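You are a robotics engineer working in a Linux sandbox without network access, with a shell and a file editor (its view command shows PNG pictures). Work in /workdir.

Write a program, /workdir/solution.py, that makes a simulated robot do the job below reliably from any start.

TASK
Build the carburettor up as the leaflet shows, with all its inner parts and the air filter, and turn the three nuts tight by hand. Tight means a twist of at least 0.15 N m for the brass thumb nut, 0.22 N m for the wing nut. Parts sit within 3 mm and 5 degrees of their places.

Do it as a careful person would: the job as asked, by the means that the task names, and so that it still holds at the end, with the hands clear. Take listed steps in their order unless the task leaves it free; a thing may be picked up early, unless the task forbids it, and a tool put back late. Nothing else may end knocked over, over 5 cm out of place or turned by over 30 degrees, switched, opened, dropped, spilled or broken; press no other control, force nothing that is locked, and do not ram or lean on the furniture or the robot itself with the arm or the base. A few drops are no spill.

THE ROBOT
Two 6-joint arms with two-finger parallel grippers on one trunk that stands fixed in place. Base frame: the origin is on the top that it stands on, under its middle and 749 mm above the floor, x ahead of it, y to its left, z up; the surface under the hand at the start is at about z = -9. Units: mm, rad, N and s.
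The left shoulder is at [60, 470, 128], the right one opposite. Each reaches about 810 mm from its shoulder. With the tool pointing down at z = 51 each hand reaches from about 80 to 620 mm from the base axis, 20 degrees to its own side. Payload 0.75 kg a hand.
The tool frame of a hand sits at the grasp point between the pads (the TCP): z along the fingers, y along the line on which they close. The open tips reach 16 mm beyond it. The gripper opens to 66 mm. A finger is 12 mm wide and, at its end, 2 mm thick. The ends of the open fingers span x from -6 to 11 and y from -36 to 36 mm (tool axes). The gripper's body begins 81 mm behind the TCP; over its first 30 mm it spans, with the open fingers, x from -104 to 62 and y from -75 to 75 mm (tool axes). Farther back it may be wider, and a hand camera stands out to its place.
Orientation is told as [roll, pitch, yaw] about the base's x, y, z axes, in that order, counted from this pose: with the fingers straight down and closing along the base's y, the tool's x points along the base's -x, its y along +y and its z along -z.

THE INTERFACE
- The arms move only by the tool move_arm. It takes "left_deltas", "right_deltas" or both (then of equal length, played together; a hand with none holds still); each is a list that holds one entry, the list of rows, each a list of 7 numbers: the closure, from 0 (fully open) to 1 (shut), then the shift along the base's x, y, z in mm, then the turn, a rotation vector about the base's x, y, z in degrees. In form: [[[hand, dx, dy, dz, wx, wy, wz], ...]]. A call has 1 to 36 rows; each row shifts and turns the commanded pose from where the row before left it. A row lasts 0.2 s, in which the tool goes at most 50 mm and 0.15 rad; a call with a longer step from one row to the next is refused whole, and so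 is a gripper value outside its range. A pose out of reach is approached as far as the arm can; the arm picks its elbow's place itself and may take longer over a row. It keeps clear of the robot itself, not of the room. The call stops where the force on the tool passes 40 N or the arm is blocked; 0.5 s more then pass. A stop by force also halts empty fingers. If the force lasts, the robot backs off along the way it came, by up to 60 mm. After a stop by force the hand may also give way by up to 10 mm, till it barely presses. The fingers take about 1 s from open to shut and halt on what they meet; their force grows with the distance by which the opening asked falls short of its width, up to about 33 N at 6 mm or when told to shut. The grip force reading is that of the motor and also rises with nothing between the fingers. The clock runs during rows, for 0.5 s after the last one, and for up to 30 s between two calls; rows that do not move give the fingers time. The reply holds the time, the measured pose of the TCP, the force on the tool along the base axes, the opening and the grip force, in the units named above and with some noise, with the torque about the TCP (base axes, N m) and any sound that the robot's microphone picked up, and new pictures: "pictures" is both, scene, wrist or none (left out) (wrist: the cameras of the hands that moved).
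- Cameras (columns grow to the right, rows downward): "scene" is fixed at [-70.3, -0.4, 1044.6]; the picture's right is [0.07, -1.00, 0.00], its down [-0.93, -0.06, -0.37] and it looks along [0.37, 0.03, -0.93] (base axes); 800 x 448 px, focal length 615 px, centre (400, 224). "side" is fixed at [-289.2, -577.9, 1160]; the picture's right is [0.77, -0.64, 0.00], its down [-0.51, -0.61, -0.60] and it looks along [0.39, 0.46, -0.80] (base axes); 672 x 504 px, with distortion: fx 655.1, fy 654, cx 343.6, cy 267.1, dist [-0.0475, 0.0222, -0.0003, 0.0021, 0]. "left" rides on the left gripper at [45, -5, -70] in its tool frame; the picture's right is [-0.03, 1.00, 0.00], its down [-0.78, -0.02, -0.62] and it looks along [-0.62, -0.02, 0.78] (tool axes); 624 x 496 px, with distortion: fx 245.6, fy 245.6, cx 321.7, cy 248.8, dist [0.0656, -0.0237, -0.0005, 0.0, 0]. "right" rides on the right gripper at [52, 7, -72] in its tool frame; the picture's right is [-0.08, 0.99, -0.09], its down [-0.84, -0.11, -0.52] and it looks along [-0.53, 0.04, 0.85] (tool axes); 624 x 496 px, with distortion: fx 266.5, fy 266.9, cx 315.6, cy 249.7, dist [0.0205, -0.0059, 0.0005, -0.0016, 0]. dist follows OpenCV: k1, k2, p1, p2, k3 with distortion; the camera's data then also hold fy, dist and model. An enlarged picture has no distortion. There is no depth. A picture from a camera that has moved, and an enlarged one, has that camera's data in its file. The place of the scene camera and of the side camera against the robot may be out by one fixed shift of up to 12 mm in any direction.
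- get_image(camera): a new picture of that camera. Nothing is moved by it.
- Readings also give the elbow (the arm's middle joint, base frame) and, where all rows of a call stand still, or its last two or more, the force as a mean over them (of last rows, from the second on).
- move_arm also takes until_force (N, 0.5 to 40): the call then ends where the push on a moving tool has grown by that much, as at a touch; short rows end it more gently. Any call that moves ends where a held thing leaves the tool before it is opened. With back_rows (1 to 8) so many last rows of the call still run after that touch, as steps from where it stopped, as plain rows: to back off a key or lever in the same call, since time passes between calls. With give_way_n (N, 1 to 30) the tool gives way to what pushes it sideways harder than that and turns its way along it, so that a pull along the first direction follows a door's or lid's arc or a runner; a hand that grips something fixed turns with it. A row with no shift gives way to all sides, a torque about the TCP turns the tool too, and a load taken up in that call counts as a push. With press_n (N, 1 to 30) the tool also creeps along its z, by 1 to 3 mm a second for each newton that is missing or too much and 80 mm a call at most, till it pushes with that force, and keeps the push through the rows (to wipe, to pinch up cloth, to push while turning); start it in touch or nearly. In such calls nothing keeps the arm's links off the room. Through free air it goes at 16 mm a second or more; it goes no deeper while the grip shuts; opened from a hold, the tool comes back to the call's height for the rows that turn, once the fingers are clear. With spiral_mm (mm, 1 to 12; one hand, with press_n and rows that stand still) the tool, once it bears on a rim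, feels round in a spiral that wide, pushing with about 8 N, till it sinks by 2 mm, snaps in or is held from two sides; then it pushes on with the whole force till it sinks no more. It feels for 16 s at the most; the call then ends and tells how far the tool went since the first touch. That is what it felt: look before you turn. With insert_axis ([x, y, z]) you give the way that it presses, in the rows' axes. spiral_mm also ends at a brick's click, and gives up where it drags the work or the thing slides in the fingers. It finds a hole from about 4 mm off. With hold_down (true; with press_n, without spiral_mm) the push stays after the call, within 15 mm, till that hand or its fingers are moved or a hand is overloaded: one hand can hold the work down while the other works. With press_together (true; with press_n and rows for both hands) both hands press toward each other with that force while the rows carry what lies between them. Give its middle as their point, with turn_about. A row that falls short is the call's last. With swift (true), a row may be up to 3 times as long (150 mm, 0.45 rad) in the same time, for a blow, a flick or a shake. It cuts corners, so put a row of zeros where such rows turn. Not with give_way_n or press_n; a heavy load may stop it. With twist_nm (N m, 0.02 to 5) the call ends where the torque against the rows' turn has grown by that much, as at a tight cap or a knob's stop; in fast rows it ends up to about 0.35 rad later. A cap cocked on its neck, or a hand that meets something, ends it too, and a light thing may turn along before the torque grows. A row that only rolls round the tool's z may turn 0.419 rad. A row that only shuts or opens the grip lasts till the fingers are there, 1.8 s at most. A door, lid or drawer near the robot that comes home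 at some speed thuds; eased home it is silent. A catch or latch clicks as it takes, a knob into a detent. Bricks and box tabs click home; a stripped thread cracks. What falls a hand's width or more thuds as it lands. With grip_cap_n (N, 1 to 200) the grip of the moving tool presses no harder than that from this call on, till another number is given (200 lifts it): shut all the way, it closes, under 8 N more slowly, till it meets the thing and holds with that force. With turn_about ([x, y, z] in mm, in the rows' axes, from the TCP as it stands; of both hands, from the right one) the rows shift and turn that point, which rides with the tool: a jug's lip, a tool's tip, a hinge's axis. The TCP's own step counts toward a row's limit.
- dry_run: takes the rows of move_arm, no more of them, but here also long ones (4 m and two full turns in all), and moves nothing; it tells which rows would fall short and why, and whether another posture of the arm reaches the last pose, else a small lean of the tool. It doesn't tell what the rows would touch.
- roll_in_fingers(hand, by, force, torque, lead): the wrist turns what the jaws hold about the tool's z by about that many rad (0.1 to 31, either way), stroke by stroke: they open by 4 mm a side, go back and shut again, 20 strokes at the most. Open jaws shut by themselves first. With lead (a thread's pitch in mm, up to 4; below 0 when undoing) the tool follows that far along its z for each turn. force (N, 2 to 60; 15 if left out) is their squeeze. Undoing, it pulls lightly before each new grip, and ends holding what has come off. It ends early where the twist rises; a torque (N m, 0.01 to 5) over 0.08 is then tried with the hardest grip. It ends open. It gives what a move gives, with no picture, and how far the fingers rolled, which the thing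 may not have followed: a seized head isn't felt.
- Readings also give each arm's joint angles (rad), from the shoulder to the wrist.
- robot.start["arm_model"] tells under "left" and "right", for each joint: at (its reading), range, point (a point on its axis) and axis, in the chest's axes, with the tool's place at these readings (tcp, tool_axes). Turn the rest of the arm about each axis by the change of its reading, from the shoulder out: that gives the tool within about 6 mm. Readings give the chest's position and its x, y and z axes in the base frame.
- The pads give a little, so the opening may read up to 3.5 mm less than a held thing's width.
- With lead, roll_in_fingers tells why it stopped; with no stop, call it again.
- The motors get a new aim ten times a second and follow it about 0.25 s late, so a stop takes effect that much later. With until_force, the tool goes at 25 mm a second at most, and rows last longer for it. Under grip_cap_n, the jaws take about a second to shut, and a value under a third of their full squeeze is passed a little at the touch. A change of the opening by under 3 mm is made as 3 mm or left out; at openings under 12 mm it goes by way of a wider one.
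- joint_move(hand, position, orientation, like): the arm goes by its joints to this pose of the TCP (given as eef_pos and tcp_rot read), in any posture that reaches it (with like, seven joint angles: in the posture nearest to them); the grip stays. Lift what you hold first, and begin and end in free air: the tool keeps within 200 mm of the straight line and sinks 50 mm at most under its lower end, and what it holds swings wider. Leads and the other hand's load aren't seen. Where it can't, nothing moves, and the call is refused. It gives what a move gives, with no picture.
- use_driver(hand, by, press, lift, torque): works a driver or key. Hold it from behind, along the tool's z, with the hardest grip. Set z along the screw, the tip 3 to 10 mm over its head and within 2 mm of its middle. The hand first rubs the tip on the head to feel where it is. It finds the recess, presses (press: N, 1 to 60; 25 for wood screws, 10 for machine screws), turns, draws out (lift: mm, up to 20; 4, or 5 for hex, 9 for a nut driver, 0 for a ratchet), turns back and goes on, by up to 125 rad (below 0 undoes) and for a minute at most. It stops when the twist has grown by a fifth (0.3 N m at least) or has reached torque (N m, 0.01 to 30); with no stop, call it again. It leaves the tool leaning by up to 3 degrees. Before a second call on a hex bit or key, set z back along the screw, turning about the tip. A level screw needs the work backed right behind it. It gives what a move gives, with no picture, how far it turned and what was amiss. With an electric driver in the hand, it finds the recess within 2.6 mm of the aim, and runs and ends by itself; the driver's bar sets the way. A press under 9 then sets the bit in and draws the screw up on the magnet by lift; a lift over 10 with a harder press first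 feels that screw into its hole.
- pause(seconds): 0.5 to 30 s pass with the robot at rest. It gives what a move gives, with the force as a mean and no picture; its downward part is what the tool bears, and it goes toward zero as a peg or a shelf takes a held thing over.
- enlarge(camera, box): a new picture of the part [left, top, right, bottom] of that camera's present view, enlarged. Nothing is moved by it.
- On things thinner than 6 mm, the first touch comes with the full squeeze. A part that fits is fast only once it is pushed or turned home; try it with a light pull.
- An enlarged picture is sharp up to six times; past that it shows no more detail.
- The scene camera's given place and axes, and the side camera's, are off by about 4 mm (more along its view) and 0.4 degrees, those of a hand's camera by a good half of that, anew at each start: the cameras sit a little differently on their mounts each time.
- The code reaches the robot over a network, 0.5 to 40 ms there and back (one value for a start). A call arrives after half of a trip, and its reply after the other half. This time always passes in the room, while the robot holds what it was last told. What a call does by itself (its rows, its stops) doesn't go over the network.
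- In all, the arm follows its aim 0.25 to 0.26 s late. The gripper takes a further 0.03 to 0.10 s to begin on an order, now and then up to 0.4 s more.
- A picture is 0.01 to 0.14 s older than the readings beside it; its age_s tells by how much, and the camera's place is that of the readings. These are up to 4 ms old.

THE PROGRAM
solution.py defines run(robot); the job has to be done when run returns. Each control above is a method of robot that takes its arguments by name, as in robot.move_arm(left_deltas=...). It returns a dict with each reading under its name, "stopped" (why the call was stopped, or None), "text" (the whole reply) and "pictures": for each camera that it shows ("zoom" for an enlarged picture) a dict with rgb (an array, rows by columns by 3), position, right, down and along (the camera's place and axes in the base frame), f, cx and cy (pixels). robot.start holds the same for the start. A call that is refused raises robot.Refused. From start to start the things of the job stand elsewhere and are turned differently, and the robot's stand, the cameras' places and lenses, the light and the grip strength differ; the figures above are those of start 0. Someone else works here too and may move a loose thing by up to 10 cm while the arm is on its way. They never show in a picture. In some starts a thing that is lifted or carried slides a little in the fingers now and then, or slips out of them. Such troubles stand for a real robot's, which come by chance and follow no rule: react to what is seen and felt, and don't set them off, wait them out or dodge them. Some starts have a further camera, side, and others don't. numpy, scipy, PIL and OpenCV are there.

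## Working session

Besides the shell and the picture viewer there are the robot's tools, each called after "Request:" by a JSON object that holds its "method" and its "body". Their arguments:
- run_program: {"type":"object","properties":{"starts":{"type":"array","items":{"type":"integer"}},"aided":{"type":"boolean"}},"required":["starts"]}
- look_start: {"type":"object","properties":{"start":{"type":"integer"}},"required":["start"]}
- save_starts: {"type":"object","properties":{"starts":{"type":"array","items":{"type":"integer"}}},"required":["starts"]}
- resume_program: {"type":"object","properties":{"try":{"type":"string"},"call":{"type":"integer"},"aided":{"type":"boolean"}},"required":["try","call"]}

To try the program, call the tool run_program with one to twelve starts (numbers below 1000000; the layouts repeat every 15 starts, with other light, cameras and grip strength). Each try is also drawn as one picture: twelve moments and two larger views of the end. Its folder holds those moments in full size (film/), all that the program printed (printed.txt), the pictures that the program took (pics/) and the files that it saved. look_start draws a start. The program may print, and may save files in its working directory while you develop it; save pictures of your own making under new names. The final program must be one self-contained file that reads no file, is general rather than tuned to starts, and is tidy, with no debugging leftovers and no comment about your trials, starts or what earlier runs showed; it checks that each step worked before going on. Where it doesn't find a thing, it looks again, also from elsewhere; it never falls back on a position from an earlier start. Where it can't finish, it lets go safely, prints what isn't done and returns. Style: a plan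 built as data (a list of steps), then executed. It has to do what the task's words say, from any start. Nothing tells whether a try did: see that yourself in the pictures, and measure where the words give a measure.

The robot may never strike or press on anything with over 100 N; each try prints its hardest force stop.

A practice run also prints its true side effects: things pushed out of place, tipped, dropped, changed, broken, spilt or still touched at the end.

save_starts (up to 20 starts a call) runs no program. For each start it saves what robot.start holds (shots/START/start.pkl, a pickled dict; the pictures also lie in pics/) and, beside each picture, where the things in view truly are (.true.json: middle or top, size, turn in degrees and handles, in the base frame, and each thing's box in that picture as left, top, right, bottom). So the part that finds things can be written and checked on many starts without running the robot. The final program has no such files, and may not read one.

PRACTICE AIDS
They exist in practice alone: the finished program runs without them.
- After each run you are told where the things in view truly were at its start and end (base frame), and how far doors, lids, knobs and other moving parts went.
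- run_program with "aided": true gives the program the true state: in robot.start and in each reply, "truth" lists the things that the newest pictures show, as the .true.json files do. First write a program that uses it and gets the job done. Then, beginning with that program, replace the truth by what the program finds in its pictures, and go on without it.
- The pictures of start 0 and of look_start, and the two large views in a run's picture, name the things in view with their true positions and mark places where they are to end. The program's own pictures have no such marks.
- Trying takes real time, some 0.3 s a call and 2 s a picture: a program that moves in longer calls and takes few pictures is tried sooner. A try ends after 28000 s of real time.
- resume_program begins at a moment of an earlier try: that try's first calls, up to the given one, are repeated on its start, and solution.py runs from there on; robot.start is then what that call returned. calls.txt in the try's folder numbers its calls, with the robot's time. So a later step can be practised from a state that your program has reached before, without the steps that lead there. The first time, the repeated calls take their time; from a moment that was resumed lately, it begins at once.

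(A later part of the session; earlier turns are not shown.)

```bash
cd /workdir && ls && wc -l src/* && cat src/80_job.py
```

```text
build.py
dev
exp.py
lg
m.py
pics
runs
sh.py
shots
solution.py
src
src_bak1
start0
v
  101 src/10_geometry.py
   50 src/15_kinematics.py
  227 src/20_shapes.py
   95 src/25_parts.py
  230 src/30_vision.py
   72 src/35_search.py
  116 src/40_calibration.py
  203 src/50_arm.py
  216 src/60_bench.py
  194 src/70_planning.py
  124 src/75_scout.py
  346 src/80_job.py
   37 src/90_plan.py
 2011 total
# ---------------------------------------------------------------------------------------------
# The job: taking each part and seating it
# ---------------------------------------------------------------------------------------------

TRIES = 6
THREAD_START = 4.3
WRIST_END = 2.7


@dataclass
class Step:
    """A part, its seat on the body and the level at which it begins to enter, at scale 1."""
    kind: Kind
    seat: np.ndarray
    entry: float

    @property
    def depth(self):
        return self.entry - self.seat[2, 3]


def correction(kind, goal, frame):
    """The least change that makes a part at frame look as it would at goal."""
    lean = turn_between(frame[:3, 2], goal[:3, 2])
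    spin = yaw_of(inverse(nudged(frame, np.r_[0, 0, 0, lean])) @ goal)
    spin = 0 if kind.turns == ROUND else wrap(spin * kind.turns) / kind.turns
    return np.r_[goal[:3, 3] - frame[:3, 3], lean + spin * goal[:3, 2]]


class Job(Scout):
    def __init__(self, robot):
        super().__init__(robot)
        self.last_seen = None

    def width(self, grip):
        return grip.width * self.bench.scale

    # Taking a part

    def find(self, kind):
        """A loose part of this kind: the one that went astray, else the one that is best known."""
        bench = self.bench
        near, self.last_seen = self.last_seen, None
        known = sorted((one for one in bench.loose if one.kind is kind), key=attrgetter("likeness"))
        while near is None and known:
            thing = known.pop()
            if thing.likeness > SURE or self.confirm(thing):
                return thing
            bench.loose.remove(thing)
        return self.search(kind, near)

    def inspect(self, arm, thing, radius):
        """Measures a loose thing with a hand's camera, and tells whether it is there."""
        bench, solid = self.bench, self.bench.solid(thing.kind)
        picture = bench.look(arm.side, bench.middle(thing), solid.radius + radius + 8)
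        others = [(bench.solid(one.kind), one.frame) for one in bench.loose if one.kind is RACK]
        turns = [0] if thing.kind.turns == ROUND else np.arange(-2, 3) * min(0.4, 0.3 * radius / solid.radius)
        found = locate(solid, [thing.frame @ upright(yaw=turn) for turn in turns], [picture], radius,
                       [radius, radius, 1.5, 0.02, 0.02, 0.3], others, step=max(1.0, radius / 10))
        dbg_pic(picture, [(solid, found.frame)], f"inspect {thing.kind.name} {found.support:.2f} {difference(found.frame, thing.frame) * [1, 1, 1, 57, 57, 57]}")  #D
        if found.support > 0.4:
            thing.frame = found.frame
        return found.support > 0.4

    def pick(self, thing, arm, grip, tool):
        bench, kind = self.bench, thing.kind
        width, above = self.width(grip), hover_height(bench, kind, grip)
        arm.closure = max(0.0, 1 - (width + 30) / WIDE_OPEN)
        self.go(arm, raised(tool, above + 25), tool)
        for radius, height in (12, above - 8), (3, 0):
            before = thing.frame
            if not self.inspect(arm, thing, radius):
                bench.loose.remove(thing)
                self.last_seen = before[:3, 3]
                raise Mishap(f"the {kind.name} is not where it was")
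            tool = nudged(before, correction(kind, thing.frame, before)) @ inverse(before) @ tool
            if height:
                arm.settle(raised(tool, height), 1.5)
        arm.open_to(width + 2 * grip.room)
        arm.settle(tool, 0.5)
        dbg("  at grip", arm.side, apply(inverse(arm.tool), tool[:3, 3]), level=2)  #D
        bench.loose.remove(thing)
        arm.load = Thing(kind, inverse(arm.tool) @ thing.frame, grip=grip)
        arm.shut(kind.squeeze)
        dbg("  shut", arm.gap, "of", width)  #D
        if not arm.holds(width):
            raise Mishap(f"the fingers missed the {kind.name}")
        arm.rise(25)

    def put_down(self, arm, places):
        """Stands the held part on the bench."""
        bench, load = self.bench, arm.load
        tool = plan_stopover(bench, places, arm, load.grip, inverse(load.frame))[1]
        if tool is None:
            raise Mishap(f"there is no place to put the {load.kind.name} down")
        dbg("  put down at", tool[:3, 3])  #D
        self.go(arm, raised(tool, 40), tool)
        arm.slide(raised(tool, 12))
        arm.slide(raised(tool, -3), CREEP, free=False)
        frame = arm.tool @ load.frame
        bench.loose.append(Thing(load.kind, upright(*frame[:2, 3], bench.level, yaw_of(frame)), likeness=2))
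        self.let_go(arm)

    def let_go(self, arm):
        load, arm.load = arm.load, None
        arm.relax()
        arm.open_to(self.width(load.grip) + RELEASE)
        arm.rise(hover_height(self.bench, load.kind, load.grip))
        arm.open_to(WIDE_OPEN)

    def fetch(self, step):
        """Gets the step's part into a hand that can seat it, if need be by way of the bench."""
        bench, seating = self.bench, partial(plan_place, self.bench, step)
        for _ in range(3):
            arm = next((one for one in bench.arms.values() if one.load), None)
            if not arm:
                thing = self.find(step.kind)
                plan = (plan_grasp(bench, thing, seating)[1]
                        or plan_grasp(bench, thing, partial(plan_stopover, bench, stopovers(bench, step)))[1])
                if not plan:
                    break
                arm = plan[0]
                self.pick(thing, *plan)
            if arm.load.likeness and seating(arm, arm.load.grip, inverse(arm.load.frame))[0] < NEVER:
                return arm
            self.put_down(arm, stopovers(bench, step))
        raise Mishap(f"no hand can bring the {step.kind.name} to its seat")

    # Seating a part

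    def post_watcher(self, arm, point, tools):
        """Has the other hand look at the point from the side, clear of these poses of the tool."""
        bench, watcher = self.bench, self.bench.other(arm)
        obstacles = bench.obstacles(watcher) + [(BULK, tool) for tool in tools]
        heading = heading_to(watcher.side, point)
        options = [(abs(turn) + back / 100 + up / 100 - tilt, viewpoint(point, heading + turn, back, up, tilt))
                   for turn in (0, 0.3, -0.3, 0.6, -0.6) for back in (250, 280, 310, 350)
                   for up in (120, 160) for tilt in (0.1, 0.35, 0.6)]
        ahead = apply(inverse(bench.camera_frame(watcher.side)), point)
        if norm(ahead[:2]) < 0.3 * ahead[2] and ahead[2] < 380:
            options.append((0, watcher.tool))
        cost, tool = cheapest([(cost + strain(watcher.side, tool), tool) for cost, tool in options],
                              lambda tool: crowding(clearance(bench, obstacles, [tool], WIDE_OPEN) - 20, 20))
        dbg("  watcher", cost, tool[:3, 3] if cost < NEVER else "", level=2)  #D
        if cost == NEVER:
            self.park(watcher)
            return [arm.side] + bench.fixed
        if norm(difference(tool, watcher.tool)) > 1:
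            watcher.closure = 0.0
            travel(bench, watcher, tool)
        return [arm.side, watcher.side]

    def measure_load(self, arm, cameras, radius):
        """Where the held part is, from pictures that show it together with the body."""
        bench, load = self.bench, arm.load
        solid, frame = bench.solid(load.kind), arm.tool @ load.frame
        if not arm.holds(self.width(load.grip)):
            raise Mishap(f"the {load.kind.name} has left the fingers")
        pictures = bench.looks_at_body(cameras, frame[:3, 3], solid.radius + 25, [(solid, frame)])
        frame = arm.tool @ load.frame
        found = locate(solid, [frame], pictures, radius, [radius] * 3 + [0.015 * radius] * 2 + [0.1],
                       [bench.assembly], rise=radius, step=0.7)
        if found.support < 0.45:
            swung = [arm.tool @ pose((3, 0, 12), (0, angle, 0)) @ pose((-3, 0, -12)) @ load.frame
                     for angle, in lattice((0.4, 0.1))]
            found = max(found, locate(solid, swung, pictures, 10, [10] * 3 + [0.1] * 3, [bench.assembly], rise=12),
                        key=attrgetter("support"))
        for picture in pictures: dbg_pic(picture, [(solid, found.frame), bench.assembly], f"load {found.support:.2f} {difference(found.frame, frame) * [1, 1, 1, 57, 57, 57]}", level=2)  #D
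        if found.support < 0.33:
            load.likeness = 0
            raise Mishap(f"the {load.kind.name} is not in the fingers as it was")
        load.frame, load.likeness = inverse(arm.tool) @ found.frame, found.support
        return found.frame

    def line_up(self, arm, cameras, step):
        """Brings the held part just above its seat. Small corrections are damped more each time."""
        bench, kind = self.bench, step.kind
        for attempt in range(8):
            frame = self.measure_load(arm, cameras, 2 if attempt else 5)
            change = correction(kind, raised(bench.placed(step.seat), step.depth * bench.scale + 4), frame)
            dbg("  line up", change * [1, 1, 1, 57, 57, 57], "support", arm.load.likeness)  #D
            aside = norm(change[:2]) + abs(change[5]) * bench.solid(kind).radius / kind.turns ** 2
            error = max(aside, abs(change[2]) / 5, 15 * norm(change[3:5]))
            gain = 1 if error > 2 else 1 / (1 + 0.4 * attempt)
            if gain * error < 0.3:
                break
            arm.settle(nudged(frame, gain * change) @ inverse(arm.load.frame), 0.25)

    def lower(self, arm, cameras, step):
        """Lowers the lined-up part as far as the fingers can follow. Tells whether it went in."""
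        bench, load, kind = self.bench, arm.load, step.kind
        depth = step.depth * bench.scale

        def height_of(frame):
            return frame[2, 3] - bench.placed(step.seat)[2, 3]

        tool = raised(arm.tool, -height_of(arm.tool @ load.frame))
        end = release_height(bench, [bench.assembly], tool, self.width(load.grip) + RELEASE)[0]
        enough = min(depth if kind.twist else end + 3, depth - 2.3)
        for height in sorted({max(end, depth - 8), end}, reverse=True):
            left = arm.slide(raised(tool, height), CREEP, free=False)
            dbg("  down to", height, "left", left * [1, 1, 1, 57, 57, 57])  #D
            if left[2] < -4:
                break
        height = height_of(self.measure_load(arm, cameras, 4))
        dbg("  height", height, "enough", enough, load.likeness)  #D
        if kind.push or height > enough and kind.squeeze == FIRM:
            arm.press(kind.push or 8, spiral_mm=1.5)
            height = height_of(self.measure_load(arm, cameras, 4))
            dbg("  height after press", height, load.likeness)  #D
        if height > enough:
            arm.rise(depth + 6 - height, CREEP, free=False)
        return height <= enough

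    def insert(self, arm, step):
        """Brings the held part into its seat. Returns the cameras that look on."""
        bench, load = self.bench, arm.load
        seat = plan_place(bench, step, arm, load.grip, inverse(load.frame))[1]
        tool, depth = seat @ inverse(load.frame), step.depth * bench.scale
        tools = all_ways(tool, 8 if step.kind.twist else 1) + [raised(tool, depth + 40)]
        self.go(arm, raised(tool, depth + 35), *tools)
        cameras = self.post_watcher(arm, raised(seat, depth)[:3, 3], tools)
        arm.slide(raised(tool, depth + 16))
        for _ in range(4):
            self.line_up(arm, cameras, step)
            if self.lower(arm, cameras, step):
                return cameras
        load.likeness = 0
        raise Mishap(f"the {step.kind.name} does not go in")

    def measure_seat(self, cameras, step, frames):
        """The part near these poses over its seat, and how it is off that seat."""
        bench, solid, seat = self.bench, self.bench.solid(step.kind), self.bench.placed(step.seat)
        pictures = bench.looks_at_body(cameras, raised(seat, step.depth)[:3, 3], solid.radius + 25, [(solid, seat)])
        found = locate(solid, frames, pictures, 1, [1, 1, 5, 0.03, 0.03, 0.1], [bench.assembly])
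        off = correction(step.kind, found.frame, bench.placed(step.seat))
        for picture in pictures: dbg_pic(picture, [(solid, found.frame)], f"seat {found.support:.2f} {off * [1, 1, 1, 57, 57, 57]}", level=1 + (picture is not pictures[0]))  #D
        return found, off

    def check_seat(self, cameras, step):
        """Raises a Mishap unless the part sits. One whose seat is sunk must be gone from sight."""
        bench, kind, seat = self.bench, step.kind, self.bench.placed(step.seat)
        sunk = step.depth * bench.scale - bench.solid(kind).skin[:, 2].max()
        turns = ways_round(kind, 0.25) if kind.twist or kind.turns > 2 else [pose()]
        heights = np.arange(sunk + 3 if sunk > 3 else -2, step.depth + 2, 2)
        found, off = self.measure_seat(cameras, step, [raised(seat, z) @ turn for z in heights for turn in turns])
        if found.support < (0.55 if sunk > 3 else 0.38):
            if sunk <= 3:
                self.last_seen = seat[:3, 3]
                raise Mishap(f"the {kind.name} is not at its seat")
        elif off[2] > 2.6 or norm(off[3:5]) > 6 * DEG:
            bench.loose.append(Thing(kind, found.frame, likeness=2))
            raise Mishap(f"the {kind.name} has not gone home")

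    # Turning a nut

    def stroke(self, arm, twist):
        """Turns the held nut as far as the wrist goes. Tells whether it took the twist."""
        torque = arm.roll(WRIST_END - arm.joints[5], 0.2, twist_nm=0.12)
        start = arm.tool
        dbg("  stroke", apply(inverse(self.bench.body), apply(arm.tool, (0, 0, 16))), arm.joints[5], arm.gap, "%.3f" % torque)  #D
        for _ in range(14):
            if arm.joints[5] > WRIST_END - 0.05 or norm(difference(arm.tool, start)[:2]) > 2:
                break
            torque = max(torque, arm.roll(0.06))
            dbg("    twist %.3f" % torque, arm.joints[5], difference(arm.tool, start)[:3], arm.gap)  #D
            if torque > twist + 0.09:
                break
        return torque > twist + 0.05

    def regrip(self, arm, cameras, step):
        """Lets the nut go, winds the wrist back and takes the nut again. Returns its height."""
        bench, load, kind = self.bench, arm.load, step.kind
        nut, seat = arm.tool @ load.frame, bench.placed(step.seat)
        arm.relax()
        arm.open_to(2 * bench.solid(kind).skin[:, 0].max() + 11)
        arm.roll(-WRIST_END - arm.joints[5])
        nut = upright(*seat[:2, 3], np.clip(nut[2, 3], seat[2, 3], seat[2, 3] + step.depth), yaw_of(nut))
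        frames = [raised(nut, z) @ turn for z in (-3, -1.5, 0, 1.5, 3) for turn in ways_round(kind, 0.25)]
        found, off = self.measure_seat(cameras, step, frames)
        if found.support > 0.38:
            nut = upright(*seat[:2, 3], max(found.frame[2, 3], seat[2, 3]), yaw_of(found.frame))
        tools = [way @ next(holds(kind, bench.scale))[2] for way in all_ways(nut, kind.turns)]
        tool = min(tools, key=lambda one: (joints_for(arm.side, one)[5] + WRIST_END) % (2 * np.pi))
        arm.roll(arm.joints_at(tool)[5] - arm.joints[5])
        arm.settle(tool, 0.6)
        load.frame = inverse(arm.tool) @ nut
        arm.shut(FIRM)
        if not arm.holds(self.width(load.grip)):
            raise Mishap(f"the fingers missed the {kind.name}")
        return nut[2, 3] - seat[2, 3]

    def tighten(self, arm, cameras, step):
        """Runs the nut down its stud and turns it tight. One that binds early is first backed off."""
        height = step.depth - THREAD_START
        for _ in range(30):
            if self.stroke(arm, step.kind.twist):
                if height < 3:
                    return
                arm.roll(-WRIST_END - arm.joints[5], 0.2)
            height = self.regrip(arm, cameras, step)
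        raise Mishap(f"the {step.kind.name} does not get tight")

    # The steps

    def recover(self):
        """After a mishap: notes a part that has left the fingers, and frees that hand."""
        reply = self.robot.pause(seconds=1.5)
        for arm in self.bench.arms.values():
            arm.read(reply)
            if arm.load and not arm.holds(self.width(arm.load.grip)):
                self.last_seen = (arm.tool @ arm.load.frame)[:3, 3]
                dbg("  lost at", self.last_seen, arm.gap)  #D
                with suppress(Mishap):
                    self.let_go(arm)

    def carry_out(self, step):
        """Tells whether the step could be done."""
        for _ in range(TRIES):
            try:
                arm = self.fetch(step)
                cameras = self.insert(arm, step)
                if step.kind.twist:
                    self.tighten(arm, cameras, step)
                self.let_go(arm)
                self.check_seat(cameras, step)
                self.bench.seated.append((step.kind, step.seat))
                return True
            except Mishap as mishap:
                print(f"Trouble: {mishap}.")
                dbg("MISHAP", mishap)  #D
                self.recover()
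        return False

    def clear_hands(self):
        """Stands a part that is still held on the bench, and takes both hands away."""
        bench = self.bench
        for arm in sorted(bench.arms.values(), key=lambda one: not one.load):
            with suppress(Mishap):
                if arm.load:
                    spots = bench.free_spots(bench.solid(arm.load.kind).radius + 10)
                    self.put_down(arm, [(norm(spot - arm.tool[:3, 3]), Thing(arm.load.kind, pose(spot, bench.body[:3, :3])))
                                        for spot in spots])
                self.park(arm)
```

```bash
cd /workdir && cat src/75_scout.py src/90_plan.py && cat build.py
```

```text
# ---------------------------------------------------------------------------------------------
# Scouting: moving the hands about to find the body and the parts
# ---------------------------------------------------------------------------------------------

PARKED = {"left": upright(300, 660, 290, 0.6) @ FINGERS_DOWN, "right": upright(300, -640, 290, -0.6) @ FINGERS_DOWN}
CALIBRATION_VIEWS = [(0, 130, 200, 0.3), (0, 45, 190, 0), (1.3, 45, 180, 0), (-1.3, 45, 180, 0), (0.7, 130, 150, 0.45)]


class Scout:
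    def __init__(self, robot):
        self.robot, self.bench = robot, Bench(robot)

    def park(self, arm):
        if norm(difference(PARKED[arm.side], arm.tool)) > 40:
            travel(self.bench, arm, PARKED[arm.side])

    def go(self, arm, goal, *later):
        """Takes an arm to the goal. The other one makes way for that, and for these later poses."""
        bench, other = self.bench, self.bench.other(arm)
        route = plan_route(bench, arm, goal)
        tools = [raised(tool, 30) for tool in (goal, *later)]
        if route[0] < 0 or clearance(bench, [(BULK, other.tool)], tools, WIDE_OPEN, arm.load) < 30:
            self.park(other)
            route = None
        travel(bench, arm, goal, route)

    def get_ready(self):
        bench = self.bench
        for arm in bench.arms.values():
            arm.follow(joint_path(arm.side, [arm.joints, lifted(arm.side, arm.joints, 290, 0),
                                             joints_for(arm.side, PARKED[arm.side])]), careful=False)
            arm.fix_aim()
        pictures = {camera: bench.overview(camera) for camera in bench.fixed}
        if not bench.find_body(pictures.values()):
            raise Mishap("the carburettor's body is not in sight")
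        for camera in bench.fixed:
            bench.look_at_body(camera, bench.body[:3, 3], 100, doubt=12)
        bench.find_leaflet(pictures.values())
        for arm in bench.arms.values():
            self.calibrate(arm)
            self.park(arm)
        dbg("calibrated", bench.body[:3, 3], yaw_of(bench.body) / DEG, "scale", 100 * bench.scale, "level", bench.level, len(bench.calibration.sightings), *[bench.calibration.value(s + " joints") / DEG for s in SHOULDERS])  #D
        for camera, picture in pictures.items():
            picture.frame = bench.camera_frame(camera)
        bench.find_leaflet(pictures.values())
        bench.take_stock(list(pictures.values()))

    def calibrate(self, arm):
        """Looks at the body from several sides, and at the fingers against it."""
        bench, fingers = self.bench, 0
        arm.open_to(WIDE_OPEN)
        for k, (turn, back, up, tilt) in enumerate(CALIBRATION_VIEWS):
            point = bench.body[:3, 3]
            heading = heading_to(arm.side, point)
            tools = [upright(*point, heading) @ pose(turn=(0, -lean, 0)) @ viewpoint((0, 0, 0), turn, back, up, tilt)
                     for lean in np.arange(0, 0.9, 0.1)]
            tools = [tool for tool in tools if strain(arm.side, tool) < 3
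                     and clearance(bench, bench.obstacles(arm), [tool], WIDE_OPEN) > 25]
            if not tools:
                continue
            travel(bench, arm, tools[0])
            bench.look_at_body(arm.side, point, 110 if k < 2 else 85, doubt=(18, 12, 8, 5, 5)[k])
            if fingers < 2:
                fingers += bench.look_at_fingers(arm)

    def hover(self, point, distance, turn=0.0):
        """Brings a free hand's camera to look down at the point from this far. Returns that arm."""
        bench = self.bench
        options = [(arm, viewpoint(point, heading_to(arm.side, point) + turn + extra,
                                   distance * np.sin(0.38 + tilt), distance * np.cos(0.38 + tilt), tilt),
                    4 * abs(tilt) + abs(extra))
                   for arm in bench.arms.values() if not arm.load
                   for extra in (0, 0.7, -0.7, 1.5, -1.5, 2.4, -2.4) for tilt in (0, 0.25, 0.5, -0.3)]
        obstacles = {arm: bench.obstacles(arm)[:-1] for arm in bench.arms.values()}
        cost, best = cheapest(
            [(cost + strain(arm.side, tool), (arm, tool)) for arm, tool, cost in options],
            lambda one: crowding(clearance(bench, obstacles[one[0]], [one[1]], WIDE_OPEN) - 15, 20))
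        if cost == NEVER:
            return None
        arm, tool = best
        arm.closure = 0.0
        self.go(arm, tool)
        return arm

    def views(self, near):
        """Pictures to search in: around the point, from the fixed cameras, then all over the bench."""
        bench = self.bench
        first = [] if near is None else [(np.r_[near[:2], bench.level], turn) for turn in (0, 1.2)]
        sweep = sorted(at_height(lattice((150, 150), (450, 150)) + (270, 0), bench.level),
                       key=lambda point: point[1] if near is None else norm(point - near))
        for point, turn in first + [(None, 0)] + [(point, 0) for point in sweep]:
            if point is None:
                for arm in bench.arms.values():
                    self.park(arm)
                yield [bench.overview(camera) for camera in bench.fixed]
            elif arm := self.hover(point, 270, turn):
                yield [bench.look(arm.side, point, 140)]

    def confirm(self, thing):
        """Looks closely at what may be a part, and corrects its pose and likeness."""
        bench, radius = self.bench, self.bench.solid(thing.kind).radius
        point = bench.middle(thing)
        arm = self.hover(point, 160 + radius) or self.hover(point, 270)
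        if not arm:
            return False
        picture = bench.look(arm.side, point, radius + 45)
        area = at_height(lattice((25, 1.5), (25, 1.5)) + point[:2], bench.level)
        thing.likeness, thing.frame = max(candidates(picture, thing.kind, bench.scale, area, 3),
                                          key=itemgetter(0), default=(0, thing.frame))
        dbg_pic(picture, [(bench.solid(thing.kind), thing.frame)], f"confirm {thing.kind.name} {thing.likeness:.2f} {thing.frame[:3, 3]}")  #D
        return thing.likeness > 0.45

    def search(self, kind, near):
        bench = self.bench
        for pictures in self.views(near):
            found = bench.survey(pictures, kind, [bench.free_area(picture) for picture in pictures])
            for picture in pictures: dbg_pic(picture, [(bench.solid(kind), t.frame) for t in found], f"search {[round(t.likeness, 2) for t in found]}")  #D
            for thing in found[:3]:
                if self.confirm(thing):
                    bench.loose.append(thing)
                    return thing
        raise Mishap(f"the {kind.name} is nowhere to be seen")


PLAN = [
    Step(CHOKE, upright(23, -25, -26), entry=0),
    Step(CHOKE, upright(-23, -25, -26), entry=0),
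    Step(BOOSTER, upright(23, -25, -1), entry=4),
    Step(BOOSTER, upright(-23, -25, -1), entry=4),
    Step(EMULSION, upright(12, 1, -25.6), entry=0),
    Step(EMULSION, upright(-12, 1, -25.6), entry=0),
    Step(SPRING, upright(53, -9, -26), entry=0),
    Step(PLUNGER, upright(53, -9, -10), entry=0),
    Step(STRAINER, upright(-53, -9, -26), entry=0),
    Step(FLOAT, upright(0, 29, -26), entry=0),
    Step(GASKET, upright(0, 0, 0), entry=25.7),
    Step(COVER, upright(0, 0, 1.6), entry=25.7),
    Step(THUMB_NUT, upright(57, 34, 14.6), entry=25.7),
    Step(THUMB_NUT, upright(-57, 34, 14.6), entry=25.7),
    Step(FILTER, upright(0, -25, 19.6), entry=25.6),
    Step(LID, upright(0, -25, 53.6), entry=77.6),
    Step(WING_NUT, upright(0, -25, 70.6), entry=77.6),
]


def run(robot):
    job, steps = Job(robot), list(PLAN)
    if dbg_resume(job): Job.get_ready = lambda self: None  #D
    steps = steps[FIRST:]  #D
    try:
        job.get_ready()
        while steps:
            if dbg_step(job, steps[0]): return  #D
            if not job.carry_out(steps[0]):
                break
            steps.pop(0)
        job.clear_hands()
    except Mishap as mishap:
        print(f"Trouble: {mishap}.")
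    print("Not done: " + ", ".join(step.kind.name for step in steps) + "." if steps else "The carburettor is built up.")
    dbg("RESULT", len(steps), "left")  #D
#!/usr/bin/env python
"""build.py [first last [run-to-resume]] | final"""
import glob,sys,re
src=''.join(open(f).read() for f in sorted(glob.glob('/workdir/src/[1-9]*.py')))
a=sys.argv[1:]
if a[:1]==['final']:
    src=''.join(l for l in src.splitlines(True) if not l.rstrip().endswith('#D'))
else:
    first,last=(int(a[0]),int(a[1])) if a else (0,16); aims='None'
    if len(a)>2:
        L=open(f'/workdir/runs/{a[2]}/log.txt').read().splitlines()
        k=[i for i,l in enumerate(L) if f'|STEP {first} ' in l][0]
        import os,base64,zlib
        f=f'/workdir/runs/{a[2]}/state{first}.pkl'
        if os.path.exists(f): aims=repr(base64.b64encode(zlib.compress(open(f,'rb').read())).decode())
        n=len(open(f'/workdir/runs/{a[2]}/calls.txt').read().splitlines()); total=int(L[-1].split('|')[1])
        print('resume at call',int(L[k].split('|')[1])+n-total)
    src+=f'\nFIRST, LAST, STATE = {first}, {last}, {aims}\n'+open('/workdir/dev/debug.py').read()
compile(src,'solution.py','exec'); open('/workdir/solution.py','w').write(src); print(len(src.splitlines()),'lines')
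```

```bash
cd /workdir && cat src/10_geometry.py src/15_kinematics.py src/25_parts.py src/50_arm.py
```

```text
"""Builds up the carburettor from its leaflet with the two arms.

Every part is a small edge model. The fixed cameras find the parts, the hand cameras measure
them, and pictures of the carburettor's body tell where each hand truly is. PLAN, at the end of
this file, lists the steps; run() executes them and checks each one before it goes on.
"""
from contextlib import suppress
from dataclasses import dataclass, field, replace
from functools import cached_property, partial
from operator import attrgetter, itemgetter

import cv2
import numpy as np
from scipy.linalg import block_diag
from scipy.spatial.transform import Rotation

# ---------------------------------------------------------------------------------------------
# Poses: 4 x 4 matrices, in mm and rad
# ---------------------------------------------------------------------------------------------

DEG = np.pi / 180
norm = np.linalg.norm


def pose(place=(0, 0, 0), turn=(0, 0, 0)):
    """A pose from a place and a rotation vector or matrix."""
    turn = np.asarray(turn, float)
    out = np.eye(4)
    out[:3, :3] = turn if turn.ndim == 2 else cv2.Rodrigues(turn)[0]
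    out[:3, 3] = place
    return out


def upright(x=0.0, y=0.0, z=0.0, yaw=0.0):
    return pose((x, y, z), (0, 0, yaw))


def inverse(frame):
    return pose(-frame[:3, :3].T @ frame[:3, 3], frame[:3, :3].T)


def apply(frame, points):
    return np.asarray(points, float) @ frame[:3, :3].T + frame[:3, 3]


def nudged(frame, change):
    """The frame shifted by change[:3] and turned about its own origin by change[3:]."""
    return pose(frame[:3, 3] + change[:3], pose(turn=change[3:6])[:3, :3] @ frame[:3, :3])


def difference(goal, frame):
    """The change that nudges the frame to the goal."""
    turn = Rotation.from_matrix(goal[:3, :3] @ frame[:3, :3].T).as_rotvec()
    return np.r_[goal[:3, 3] - frame[:3, 3], turn]


def scaled(frame, scale):
    return pose(frame[:3, 3] * scale, frame[:3, :3])


def raised(frame, height):
    return upright(z=height) @ frame


def yaw_of(frame):
    return np.arctan2(-frame[0, 1], frame[1, 1])


def lean_of(frame):
    return np.arccos(np.clip(frame[2, 2], -1, 1))


def wrap(angle):
    return (angle + np.pi) % (2 * np.pi) - np.pi


def unit(vectors):
    return vectors / np.maximum(norm(vectors, axis=-1, keepdims=True), 1e-9)


def turn_between(first, second):
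    """The shortest rotation vector that takes one unit vector to another."""
    axis = np.cross(first, second)
    return unit(axis) * np.arctan2(norm(axis), np.dot(first, second))


def at_height(points, z):
    return np.c_[points, np.full(len(points), z)]


def lattice(*halves_and_steps):
    """The points of a regular grid around zero, from a half width and a step for each axis."""
    axes = [np.arange(-int(half / step + 1e-6), half / step + 1e-6) * step for half, step in halves_and_steps]
    return np.stack(np.meshgrid(*axes), -1).reshape(-1, len(axes))


def spread_over(count, most):
    """At most so many indices, evenly spread."""
    return np.linspace(0, count - 1, min(count, most)).astype(int)


# ---------------------------------------------------------------------------------------------
# Kinematics of the two arms
# ---------------------------------------------------------------------------------------------

SHOULDERS = {"left": np.array([60.0, 470, 128]), "right": np.array([60.0, -470, 128])}
LINKS = [((0, 0, 0), 2), ((0, 0, 0), 1), ((59.55, 0, 300), 1),
         ((200, 0, 0), 0), ((100, 0, 0), 1), ((70, 0, 0), 0)]
FLANGE = pose((129.8, 0, 0), (0, np.pi / 2, 0))
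JOINT_RANGE = np.array([[-2.6, -1.7, -1.48, -2.0, 0.35, -2.98], [2.6, 1.16, 1.5, 2.0, 2.14, 2.98]])
FINGERS_DOWN = pose(turn=(0, np.pi, 0))


def link_frames(side, joints):
    """The frames of the six joints, and last that of the tool."""
    frames = [pose(SHOULDERS[side])]
    for (offset, axis), angle in zip(LINKS, joints):
        frames.append(frames[-1] @ pose(offset, np.eye(3)[axis] * angle))
    return frames[1:] + [frames[-1] @ FLANGE]


def tool_at(side, joints):
    return link_frames(side, joints)[-1]


def jacobian(side, joints, point=(0, 0, 0)):
    """How each joint (the columns) shifts this point of the tool, and turns the tool."""
    *frames, tool = link_frames(side, joints)
    axes = np.array([frame[:3, axis] for frame, (_, axis) in zip(frames, LINKS)])
    return np.c_[np.cross(axes, apply(tool, point) - np.array(frames)[:, :3, 3]), axes].T


def joints_for(side, tool):
    """The joint angles for this pose of the tool; past its reach, those of the stretched arm."""
    x, y, z = tool[:3, 3] - 199.8 * tool[:3, 2] - SHOULDERS[side]
    upper, fore = np.hypot(59.55, 300), 300
    span = np.clip(norm((x, y, z)), 50, upper + fore - 0.01)
    heading, rise = np.arctan2(y, x), np.arctan2(z, np.hypot(x, y))
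    lift = rise + np.arccos((upper ** 2 + span ** 2 - fore ** 2) / (2 * upper * span))
    dip = np.arccos((fore ** 2 + span ** 2 - upper ** 2) / (2 * fore * span)) - rise
    shoulder = np.arctan2(300, 59.55) - lift
    wrist = (upright(yaw=heading) @ pose(turn=(0, dip, 0)))[:3, :3].T @ tool[:3, :3] @ FLANGE[:3, :3].T
    return np.array([heading, shoulder, dip - shoulder, np.arctan2(wrist[1, 0], -wrist[2, 0]),
                     np.arccos(np.clip(wrist[0, 0], -1, 1)), np.arctan2(wrist[0, 1], wrist[0, 2])])


def read_pose(reading, side):
    turn = Rotation.from_euler("xyz", reading[side + "_tcp_rot"]).as_matrix()
    return pose(reading[side + "_eef_pos"], turn) @ FINGERS_DOWN


# ---------------------------------------------------------------------------------------------
# The parts, at scale 1: z up from the foot (the body: from its top face), x along the body
# ---------------------------------------------------------------------------------------------

ROUND = 24
FIRM = 200.0


@dataclass
class Grip:
    """Where the fingertips hold a part. They close along its y, turned by yaw."""
    width: float
    z: float
    x: float = 0.0
    y: float = 0.0
    yaw: float = 0.0
    room: float = 7.0
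    cost: float = 0.0


@dataclass(eq=False)
class Kind:
    """turns: how many ways round it looks the same. mark: a round feature to search for first."""
    name: str
    colours: str
    prisms: list
    grips: list = ()
    turns: int = ROUND
    mark: list = None
    mark_play: float = 3.0
    twin_marks: bool = False
    levels: tuple = (0,)
    squeeze: float = FIRM
    push: float = 0.0
    twist: float = 0.0
    weight: float = 0.03


ALONG_X, ALONG_Y = (0, np.pi / 2, 0), (np.pi / 2, 0, 0)
DECK, CHAMBER, HORN = Outline(69, 49, 8), Outline(38.1, 15.1, y=29), upright(y=-25)

BODY = Kind("body", "grey", [
    Prism(-30, 0, DECK, (*pair(18.15, 23, -25), *pair(8.4, 53, -9), *pair(4.3, 12, 1), CHAMBER), blind=True),
    *[Prism(0, 25.7, stud) for stud in pair(2.95, 57, 34)], Prism(-70, -67, Outline(80, 60.8))],
    turns=1, mark=[Prism(0, 0, circle(18.15, 23, -25))], mark_play=4, twin_marks=True, levels=(70,))
CHOKE = Kind("choke tube", "grey", [tube(0, 30, 17.6, 14.2, 0.75)], [Grip(35.2, 22)])
BOOSTER = Kind("booster venturi", "brass", [
    tube(5, 15, 17.6, 13, 0.65), tube(2, 14.5, 6, 3.9), tube(0, 5, 13.6, 11),
    *[Prism(11, 13.4, Outline(3.3, 1.1, x=9.5), frame=upright(yaw=k * 120 * DEG)) for k in range(3)]],
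    [Grip(35.2, 8)], turns=3, mark=[tube(5, 15, 17.6, 13)])
EMULSION = Kind("emulsion tube", "brass", [tube(0, 25.6, 4), tube(25.6, 37, 6, 0, 0.8)],
                [Grip(12, 29.5)])
SPRING = Kind("pump spring", "grey", [tube(0, 16, 7.75, 5.65)], [Grip(15.5, 11)], squeeze=15)
PLUNGER = Kind("pump plunger", "grey brass", [tube(0, 9.1, 7.6, 0, 0.65), tube(12, 21, 6, 0, 0.65)],
               [Grip(12, 12.5)], push=13)
STRAINER = Kind("fuel strainer", "white", [tube(0, 25.4, 7.3), tube(25.4, 36, 7.85, 0, 0.5)],
                [Grip(15.7, 29.5)], squeeze=12)
FLOAT = Kind("float", "brass", [
    tube(-35.9, 18.1, 13.3, 0, 1.8, pose((0, 0, 15.5), ALONG_X) @ np.diag([1.15, 1, 1, 1])),
    Prism(24.6, 26.1, Outline(8, 7.6, x=26)), tube(-12.9, 12.9, 2, frame=pose((33.9, 0, 26.6), ALONG_Y))],
    [Grip(26.7, 14.5, x=-4)], turns=1, mark=[Prism(15, 16, circle(13.3, -9))], mark_play=16, squeeze=12)
GASKET = Kind("gasket", "green", [
    Prism(0, 1.6, DECK, (*pair(18.4, 23, -25), *pair(8.75, 53, -9), *pair(6.6, 12, 1),
                         *pair(3.55, 57, 34), CHAMBER))],
    [Grip(21, -3, x=side * 23, y=3.4, room=5) for side in (-1, 1)],
    turns=1, mark=[Prism(0, 1.6, circle(18.4, 23, -25))], mark_play=6, twin_marks=True, levels=(11, 0),
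    squeeze=12)
COVER = Kind("top cover", "grey", [
    Prism(0, 13, DECK, (*pair(18.7, 23, -25), *pair(9, 53, -9), *pair(3.5, 57, 34))),
    Prism(13, 16.1, Outline(40.4, 18.2, y=28.6)), Prism(13, 18.2, circle(60.8), pair(18.7, 23, 0), frame=HORN),
    tube(18.2, 24.1, 44, 42.1, frame=HORN), Prism(18.2, 36.6, Outline(3.25, 19.5), frame=HORN),
    tube(36.6, 76.3, 2.95, frame=HORN)],
    [Grip(39, 26, y=-25), Grip(6.5, 23, y=-15, yaw=np.pi / 2, cost=0.5)],
    turns=1, mark=[tube(18, 18, 60.8, frame=HORN), tube(24, 24, 43, frame=HORN)], mark_play=5, weight=0.3)
THUMB_NUT = Kind("thumb nut", "brass", [tube(0, 5, 6.9, 3.1), tube(5, 19, 9.85, 3.1)],
                 [Grip(19.4, 6)], twist=0.15)
FILTER = Kind("filter element", "orange brass",
              [tube(0, 4.4, 60, 46), tube(4.4, 33.6, 58.5, 47.5), tube(33.6, 38, 60, 46)],
              [Grip(14, 24, y=53)], squeeze=15)
LID = Kind("filter lid", "grey", [tube(0, 4, 44), tube(4, 6.2, 62), tube(4.7, 17, 19.1, 0, 1.5), tube(17, 17, 3.7)],
           [Grip(38.2, 10)])
WING_NUT = Kind("wing nut", "grey", [
    tube(0, 10.9, 7.4, 3.25, 0.6),
    *[Prism(-3.5, 3.5, Outline(7.8, 1.45), frame=upright(yaw=yaw) @ pose((10, 0, 10.5), (0, -0.95, 0)))
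      for yaw in (0, np.pi)]],
    [Grip(14.8, 3)], turns=2, mark=[tube(0, 10.9, 7.4, 3.25)], twist=0.22)

RACK_SLOTS = [(EMULSION, upright(-55, 0, 4)), (EMULSION, upright(-19, 0, 4)),
              (SPRING, upright(19, 0, 4)), (PLUNGER, upright(57, 0, 4))]
RACK = Kind("rack", "wood", [
    Prism(0, 4, Outline(81.5, 14.7)),
    Prism(4, 9.7, Outline(72, 14.7), (circle(5, -55), circle(5, -19), circle(8.6, 19), circle(8.8, 57)))],
    turns=1, mark=[tube(9, 10, 12)], mark_play=60)


# ---------------------------------------------------------------------------------------------
# One arm. Its joints sag, and friction holds each of them until the command leads it by some
# slack. So moves are planned for the joints, and each command is given the lead that it needs.
# ---------------------------------------------------------------------------------------------

WIDE_OPEN = 66.0
FAST, SLOW, CREEP = 34.0, 8.0, 3.0
DOWN = [0, 0, -1]

# What makes up the lead: usual values and their deviations, in thousandths.
LEAD_TERMS = {
    "aim": ([0] * 6, [3000, 3000, 7000, 12, 12, 8]),
    "rest": ([0, 4, 11.4, 0, 0, 0], [1, 3, 3, 1, 1, 1]),
    "slack": ([2, 14, 7, 2.3, 3.5, 2], [1, 4, 2, 1, 1.2, 1]),
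    "sag": ([0, -58, -59, -60, -60, 0], [0, 12, 5, 20, 20, 0]),
    "load": ([0, -40, -60, -150, -150, 0], [0, 30, 40, 100, 100, 0]),
}


class Mishap(Exception):
    """Something did not go as it should; the step may be tried again."""


class Lead:
    """How far each joint's command has to lead it: a linear model under a Kalman filter."""

    def __init__(self, side):
        usual, deviations = np.array(list(LEAD_TERMS.values())).transpose(1, 0, 2).reshape(2, -1) / 1000
        self.side, self.state, self.spread = side, usual, np.diag(deviations ** 2)

    def forget_aim(self, doubt):
        """The aim that the robot holds is now known only this well, from 0 (exactly) to 1."""
        self.state[:6] = self.spread[:6] = self.spread[:, :6] = 0
        self.spread[:6, :6] = np.diag(doubt * np.array(LEAD_TERMS["aim"][1]) / 1000) ** 2

    def terms(self, joints, way, weight):
        at_tips, levers = jacobian(self.side, joints), -jacobian(self.side, joints, (0, 0, -100))[2] / 1000
        friction = np.array([1, 0.2 + 2 * abs(levers[1]), 1, 1, 1, 1])
        return np.hstack([np.linalg.pinv(at_tips), np.eye(6), np.diag(way * friction), np.diag(levers),
                          np.diag(-weight * at_tips[2] / 1000)])

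    def learn(self, terms, leads, noise, travelled):
        self.spread[6:12, 6:12] += np.eye(6) * 1e-6 * min(0.1 + 3 * travelled, 2)
        expected = terms @ self.spread @ terms.T + np.eye(len(leads)) * noise ** 2
        gain = self.spread @ terms.T @ np.linalg.inv(expected)
        self.state = self.state + gain @ (leads - terms @ self.state)
        self.spread = self.spread - gain @ terms @ self.spread


class Arm:
    def __init__(self, robot, side, calibration):
        self.robot, self.side, self.calibration = robot, side, calibration
        self.read(robot.start)
        self.aim, self.lead, self.way = read_pose(robot.start, side), Lead(side), np.zeros(6)
        self.closure = float(np.clip(1 - self.gap / WIDE_OPEN, 0, 1))
        self.moment = 0
        self.load = None

    def read(self, reply):
        self.joints = joints_for(self.side, read_pose(reply, self.side))
        self.gap = reply[self.side + "_finger_gap"]

    def offsets(self, joints):
        return self.calibration.offsets(self.side, joints, self.moment)

    @property
    def tool(self):
        """Where the tool truly is."""
        return tool_at(self.side, self.joints + self.offsets(self.joints))

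    def joints_at(self, tool):
        """What the joints read when the tool truly has this pose."""
        joints = joints_for(self.side, tool)
        return joints - self.offsets(joints - self.offsets(joints))

    def after(self, reply, pressed=False):
        """Takes in the reply to a move. After a stop or a press the robot has an aim of its own."""
        self.read(reply)
        self.moment += 1
        dbg_reply(self, reply)  #D
        if pressed or reply["stopped"]:
            self.lead.forget_aim(1.0)
            self.aim, self.way = read_pose(reply, self.side) if pressed else self.easy_aim(), np.zeros(6)
        return reply

    def easy_aim(self):
        """The aim under which the arm stays where it is and pushes on nothing."""
        return tool_at(self.side, self.joints + self.lead.terms(self.joints, np.zeros(6), 0) @ self.lead.state)

    def fix_aim(self):
        """Rows only shift the aim; a move by the joints sets it, so that it is known exactly."""
        angles = Rotation.from_matrix((self.aim @ FINGERS_DOWN)[:3, :3]).as_euler("xyz")
        with suppress(self.robot.Refused):
            reply = self.robot.joint_move(hand=self.side, position=self.aim[:3, 3].tolist(),
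                                          orientation=angles.tolist())
            self.lead.forget_aim(0.02)
            self.after(reply)

    def send(self, aims, **options):
        """Commands the aims one after the other, in rows that are short enough."""
        rows = []
        for aim in aims:
            change = difference(aim, self.aim)
            rolls = norm(change[:3]) < 0.04 and norm(np.cross(change[3:], aim[:3, 2])) < 0.001
            for left in range(int(max(norm(change[:3]) / 48, norm(change[3:]) / (0.4 if rolls else 0.145))) + 1, 0, -1):
                shift, turn = (difference(aim, self.aim) / left).reshape(2, 3)
                shift, turn = shift.round(1), turn.round(4)
                rows.append([self.closure, *shift.tolist(), *(turn / DEG).tolist()])
                self.aim = nudged(self.aim, np.r_[shift, turn])
        for first in range(0, len(rows), 36):
            reply = self.robot.move_arm(**{self.side + "_deltas": [rows[first:first + 36]]}, **options)
            if self.after(reply, "press_n" in options)["stopped"]:
                break
        return reply

    def follow(self, path, careful=True, free=True):
        """Takes the joints along the path, a row for each entry. A free move touches nothing."""
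        command, start, joints, aims = joints_for(self.side, self.aim), self.joints, self.joints, []
        weight, run = self.load.kind.weight if self.load else 0.0, np.zeros(6)
        for target in path:
            moving = np.abs(target - joints) > 4e-4
            turning = moving & (np.sign(target - joints) != self.way)
            self.way = np.where(moving, np.sign(target - joints), self.way)
            terms = self.lead.terms(target, self.way, weight)
            lead, run = terms @ self.lead.state, run * ~turning + moving * np.abs(target - joints)
            if careful and turning.any():
                aims.append(tool_at(self.side, np.where(moving, joints + lead, command)))
            command, joints = np.where(moving, target + lead, command), np.where(moving, target, joints)
            aims.append(tool_at(self.side, command))
        reply = self.send(aims + aims[-1:])
        if reply["stopped"]:
            raise Mishap(f"the {self.side} arm was stopped: {reply['stopped']}")
        dbg("   follow", self.side[0], len(aims), "miss", difference(tool_at(self.side, self.joints), tool_at(self.side, joints))[:3], "q", 1e3 * (joints - self.joints), "way", self.way * (run > 0), "aim", self.lead.state[:6] * [1, 1, 1, 1e3, 1e3, 1e3], level=2)  #D
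        dbg_data("follow", self.side, command, self.joints, self.way, run, weight, careful, free, self.lead.state.copy())  #D
        if free:
            self.lead.learn(terms[run > 0.003], (command - self.joints)[run > 0.003],
                            0.002 if careful else 0.003, norm(joints - start))

    def slide(self, goal, step=SLOW, free=True):
        """Moves the tool in a straight line, by so many mm a row. Returns what is left to go."""
        start = self.tool
        change, offsets = difference(goal, start), self.offsets(self.joints)
        count = int(max(norm(change[:3]), 150 * norm(change[3:])) / step) + 1
        self.follow([joints_for(self.side, nudged(start, change * (k + 1) / count)) - offsets
                     for k in range(count)], free=free)
        return difference(goal, tool_at(self.side, self.joints + offsets))

    def rise(self, height, step=SLOW, free=True):
        return self.slide(raised(self.tool, height), step, free)

    def run_up(self, goal):
        """A change of posture that lifts the tool off the goal and in which every joint takes part."""
        joints = joints_for(self.side, goal)

        def enough(change):
            return np.sign(change + 0.001) * np.maximum(np.abs(change), 0.007)

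        change = enough(joints_for(self.side, raised(goal, 7)) - joints)
        slopes = jacobian(self.side, joints, (0, 0, 25))[:2]
        change[3:5] -= np.linalg.solve(slopes[:, 3:5], slopes @ change)
        return enough(change)

    def settle(self, goal, within):
        """Brings the tool to the goal. Short steps stick, so each try starts afresh from above."""
        target, back = self.joints_at(goal), self.run_up(goal)
        if norm(difference(goal, self.tool)[:3]) > 15:
            self.slide(raised(goal, 7), 1.5 * SLOW)
        for attempt in range(5):
            self.follow([target + share * back for share in (1, 1, 0.66, 0.33, 0)])
            left = difference(tool_at(self.side, target), tool_at(self.side, self.joints))
            if max(norm(left[:2]), abs(left[2]) / 3) < within * (1 + attempt / 4):
                break
        dbg("  settled", attempt + 1, left[:3], level=2)  #D

    def press(self, force, **options):
        """Presses straight down, and eases off again."""
        self.send([self.aim] * 12, press_n=force, insert_axis=DOWN, **options)
        dbg("  pressed", force, options, self.tool[:3, 3])  #D
        self.send([self.aim] * 8, press_n=1, insert_axis=DOWN)

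    def relax(self):
        self.way = np.zeros(6)
        self.send([self.easy_aim()])

    def roll(self, angle, step=0.39, **options):
        """Turns the tool about its own axis. Returns the torque that opposes a clockwise turn."""
        turns = np.linspace(0, angle, int(abs(angle) / step) + 2)[1:]
        reply = self.send([self.aim @ upright(yaw=turn) for turn in turns], **options)
        self.way[5] = 0
        return -self.tool[:3, 2] @ reply[self.side + "_ft_torque"]

    def holds(self, width):
        return width - 4.5 < self.gap < width + 2.5

    def open_to(self, gap):
        self.closure = float(np.clip(1 - gap / WIDE_OPEN, 0, 1))
        self.send([self.aim])

    def shut(self, squeeze):
        self.closure = 1.0
        self.send([self.aim] * 3, grip_cap_n=squeeze)
```

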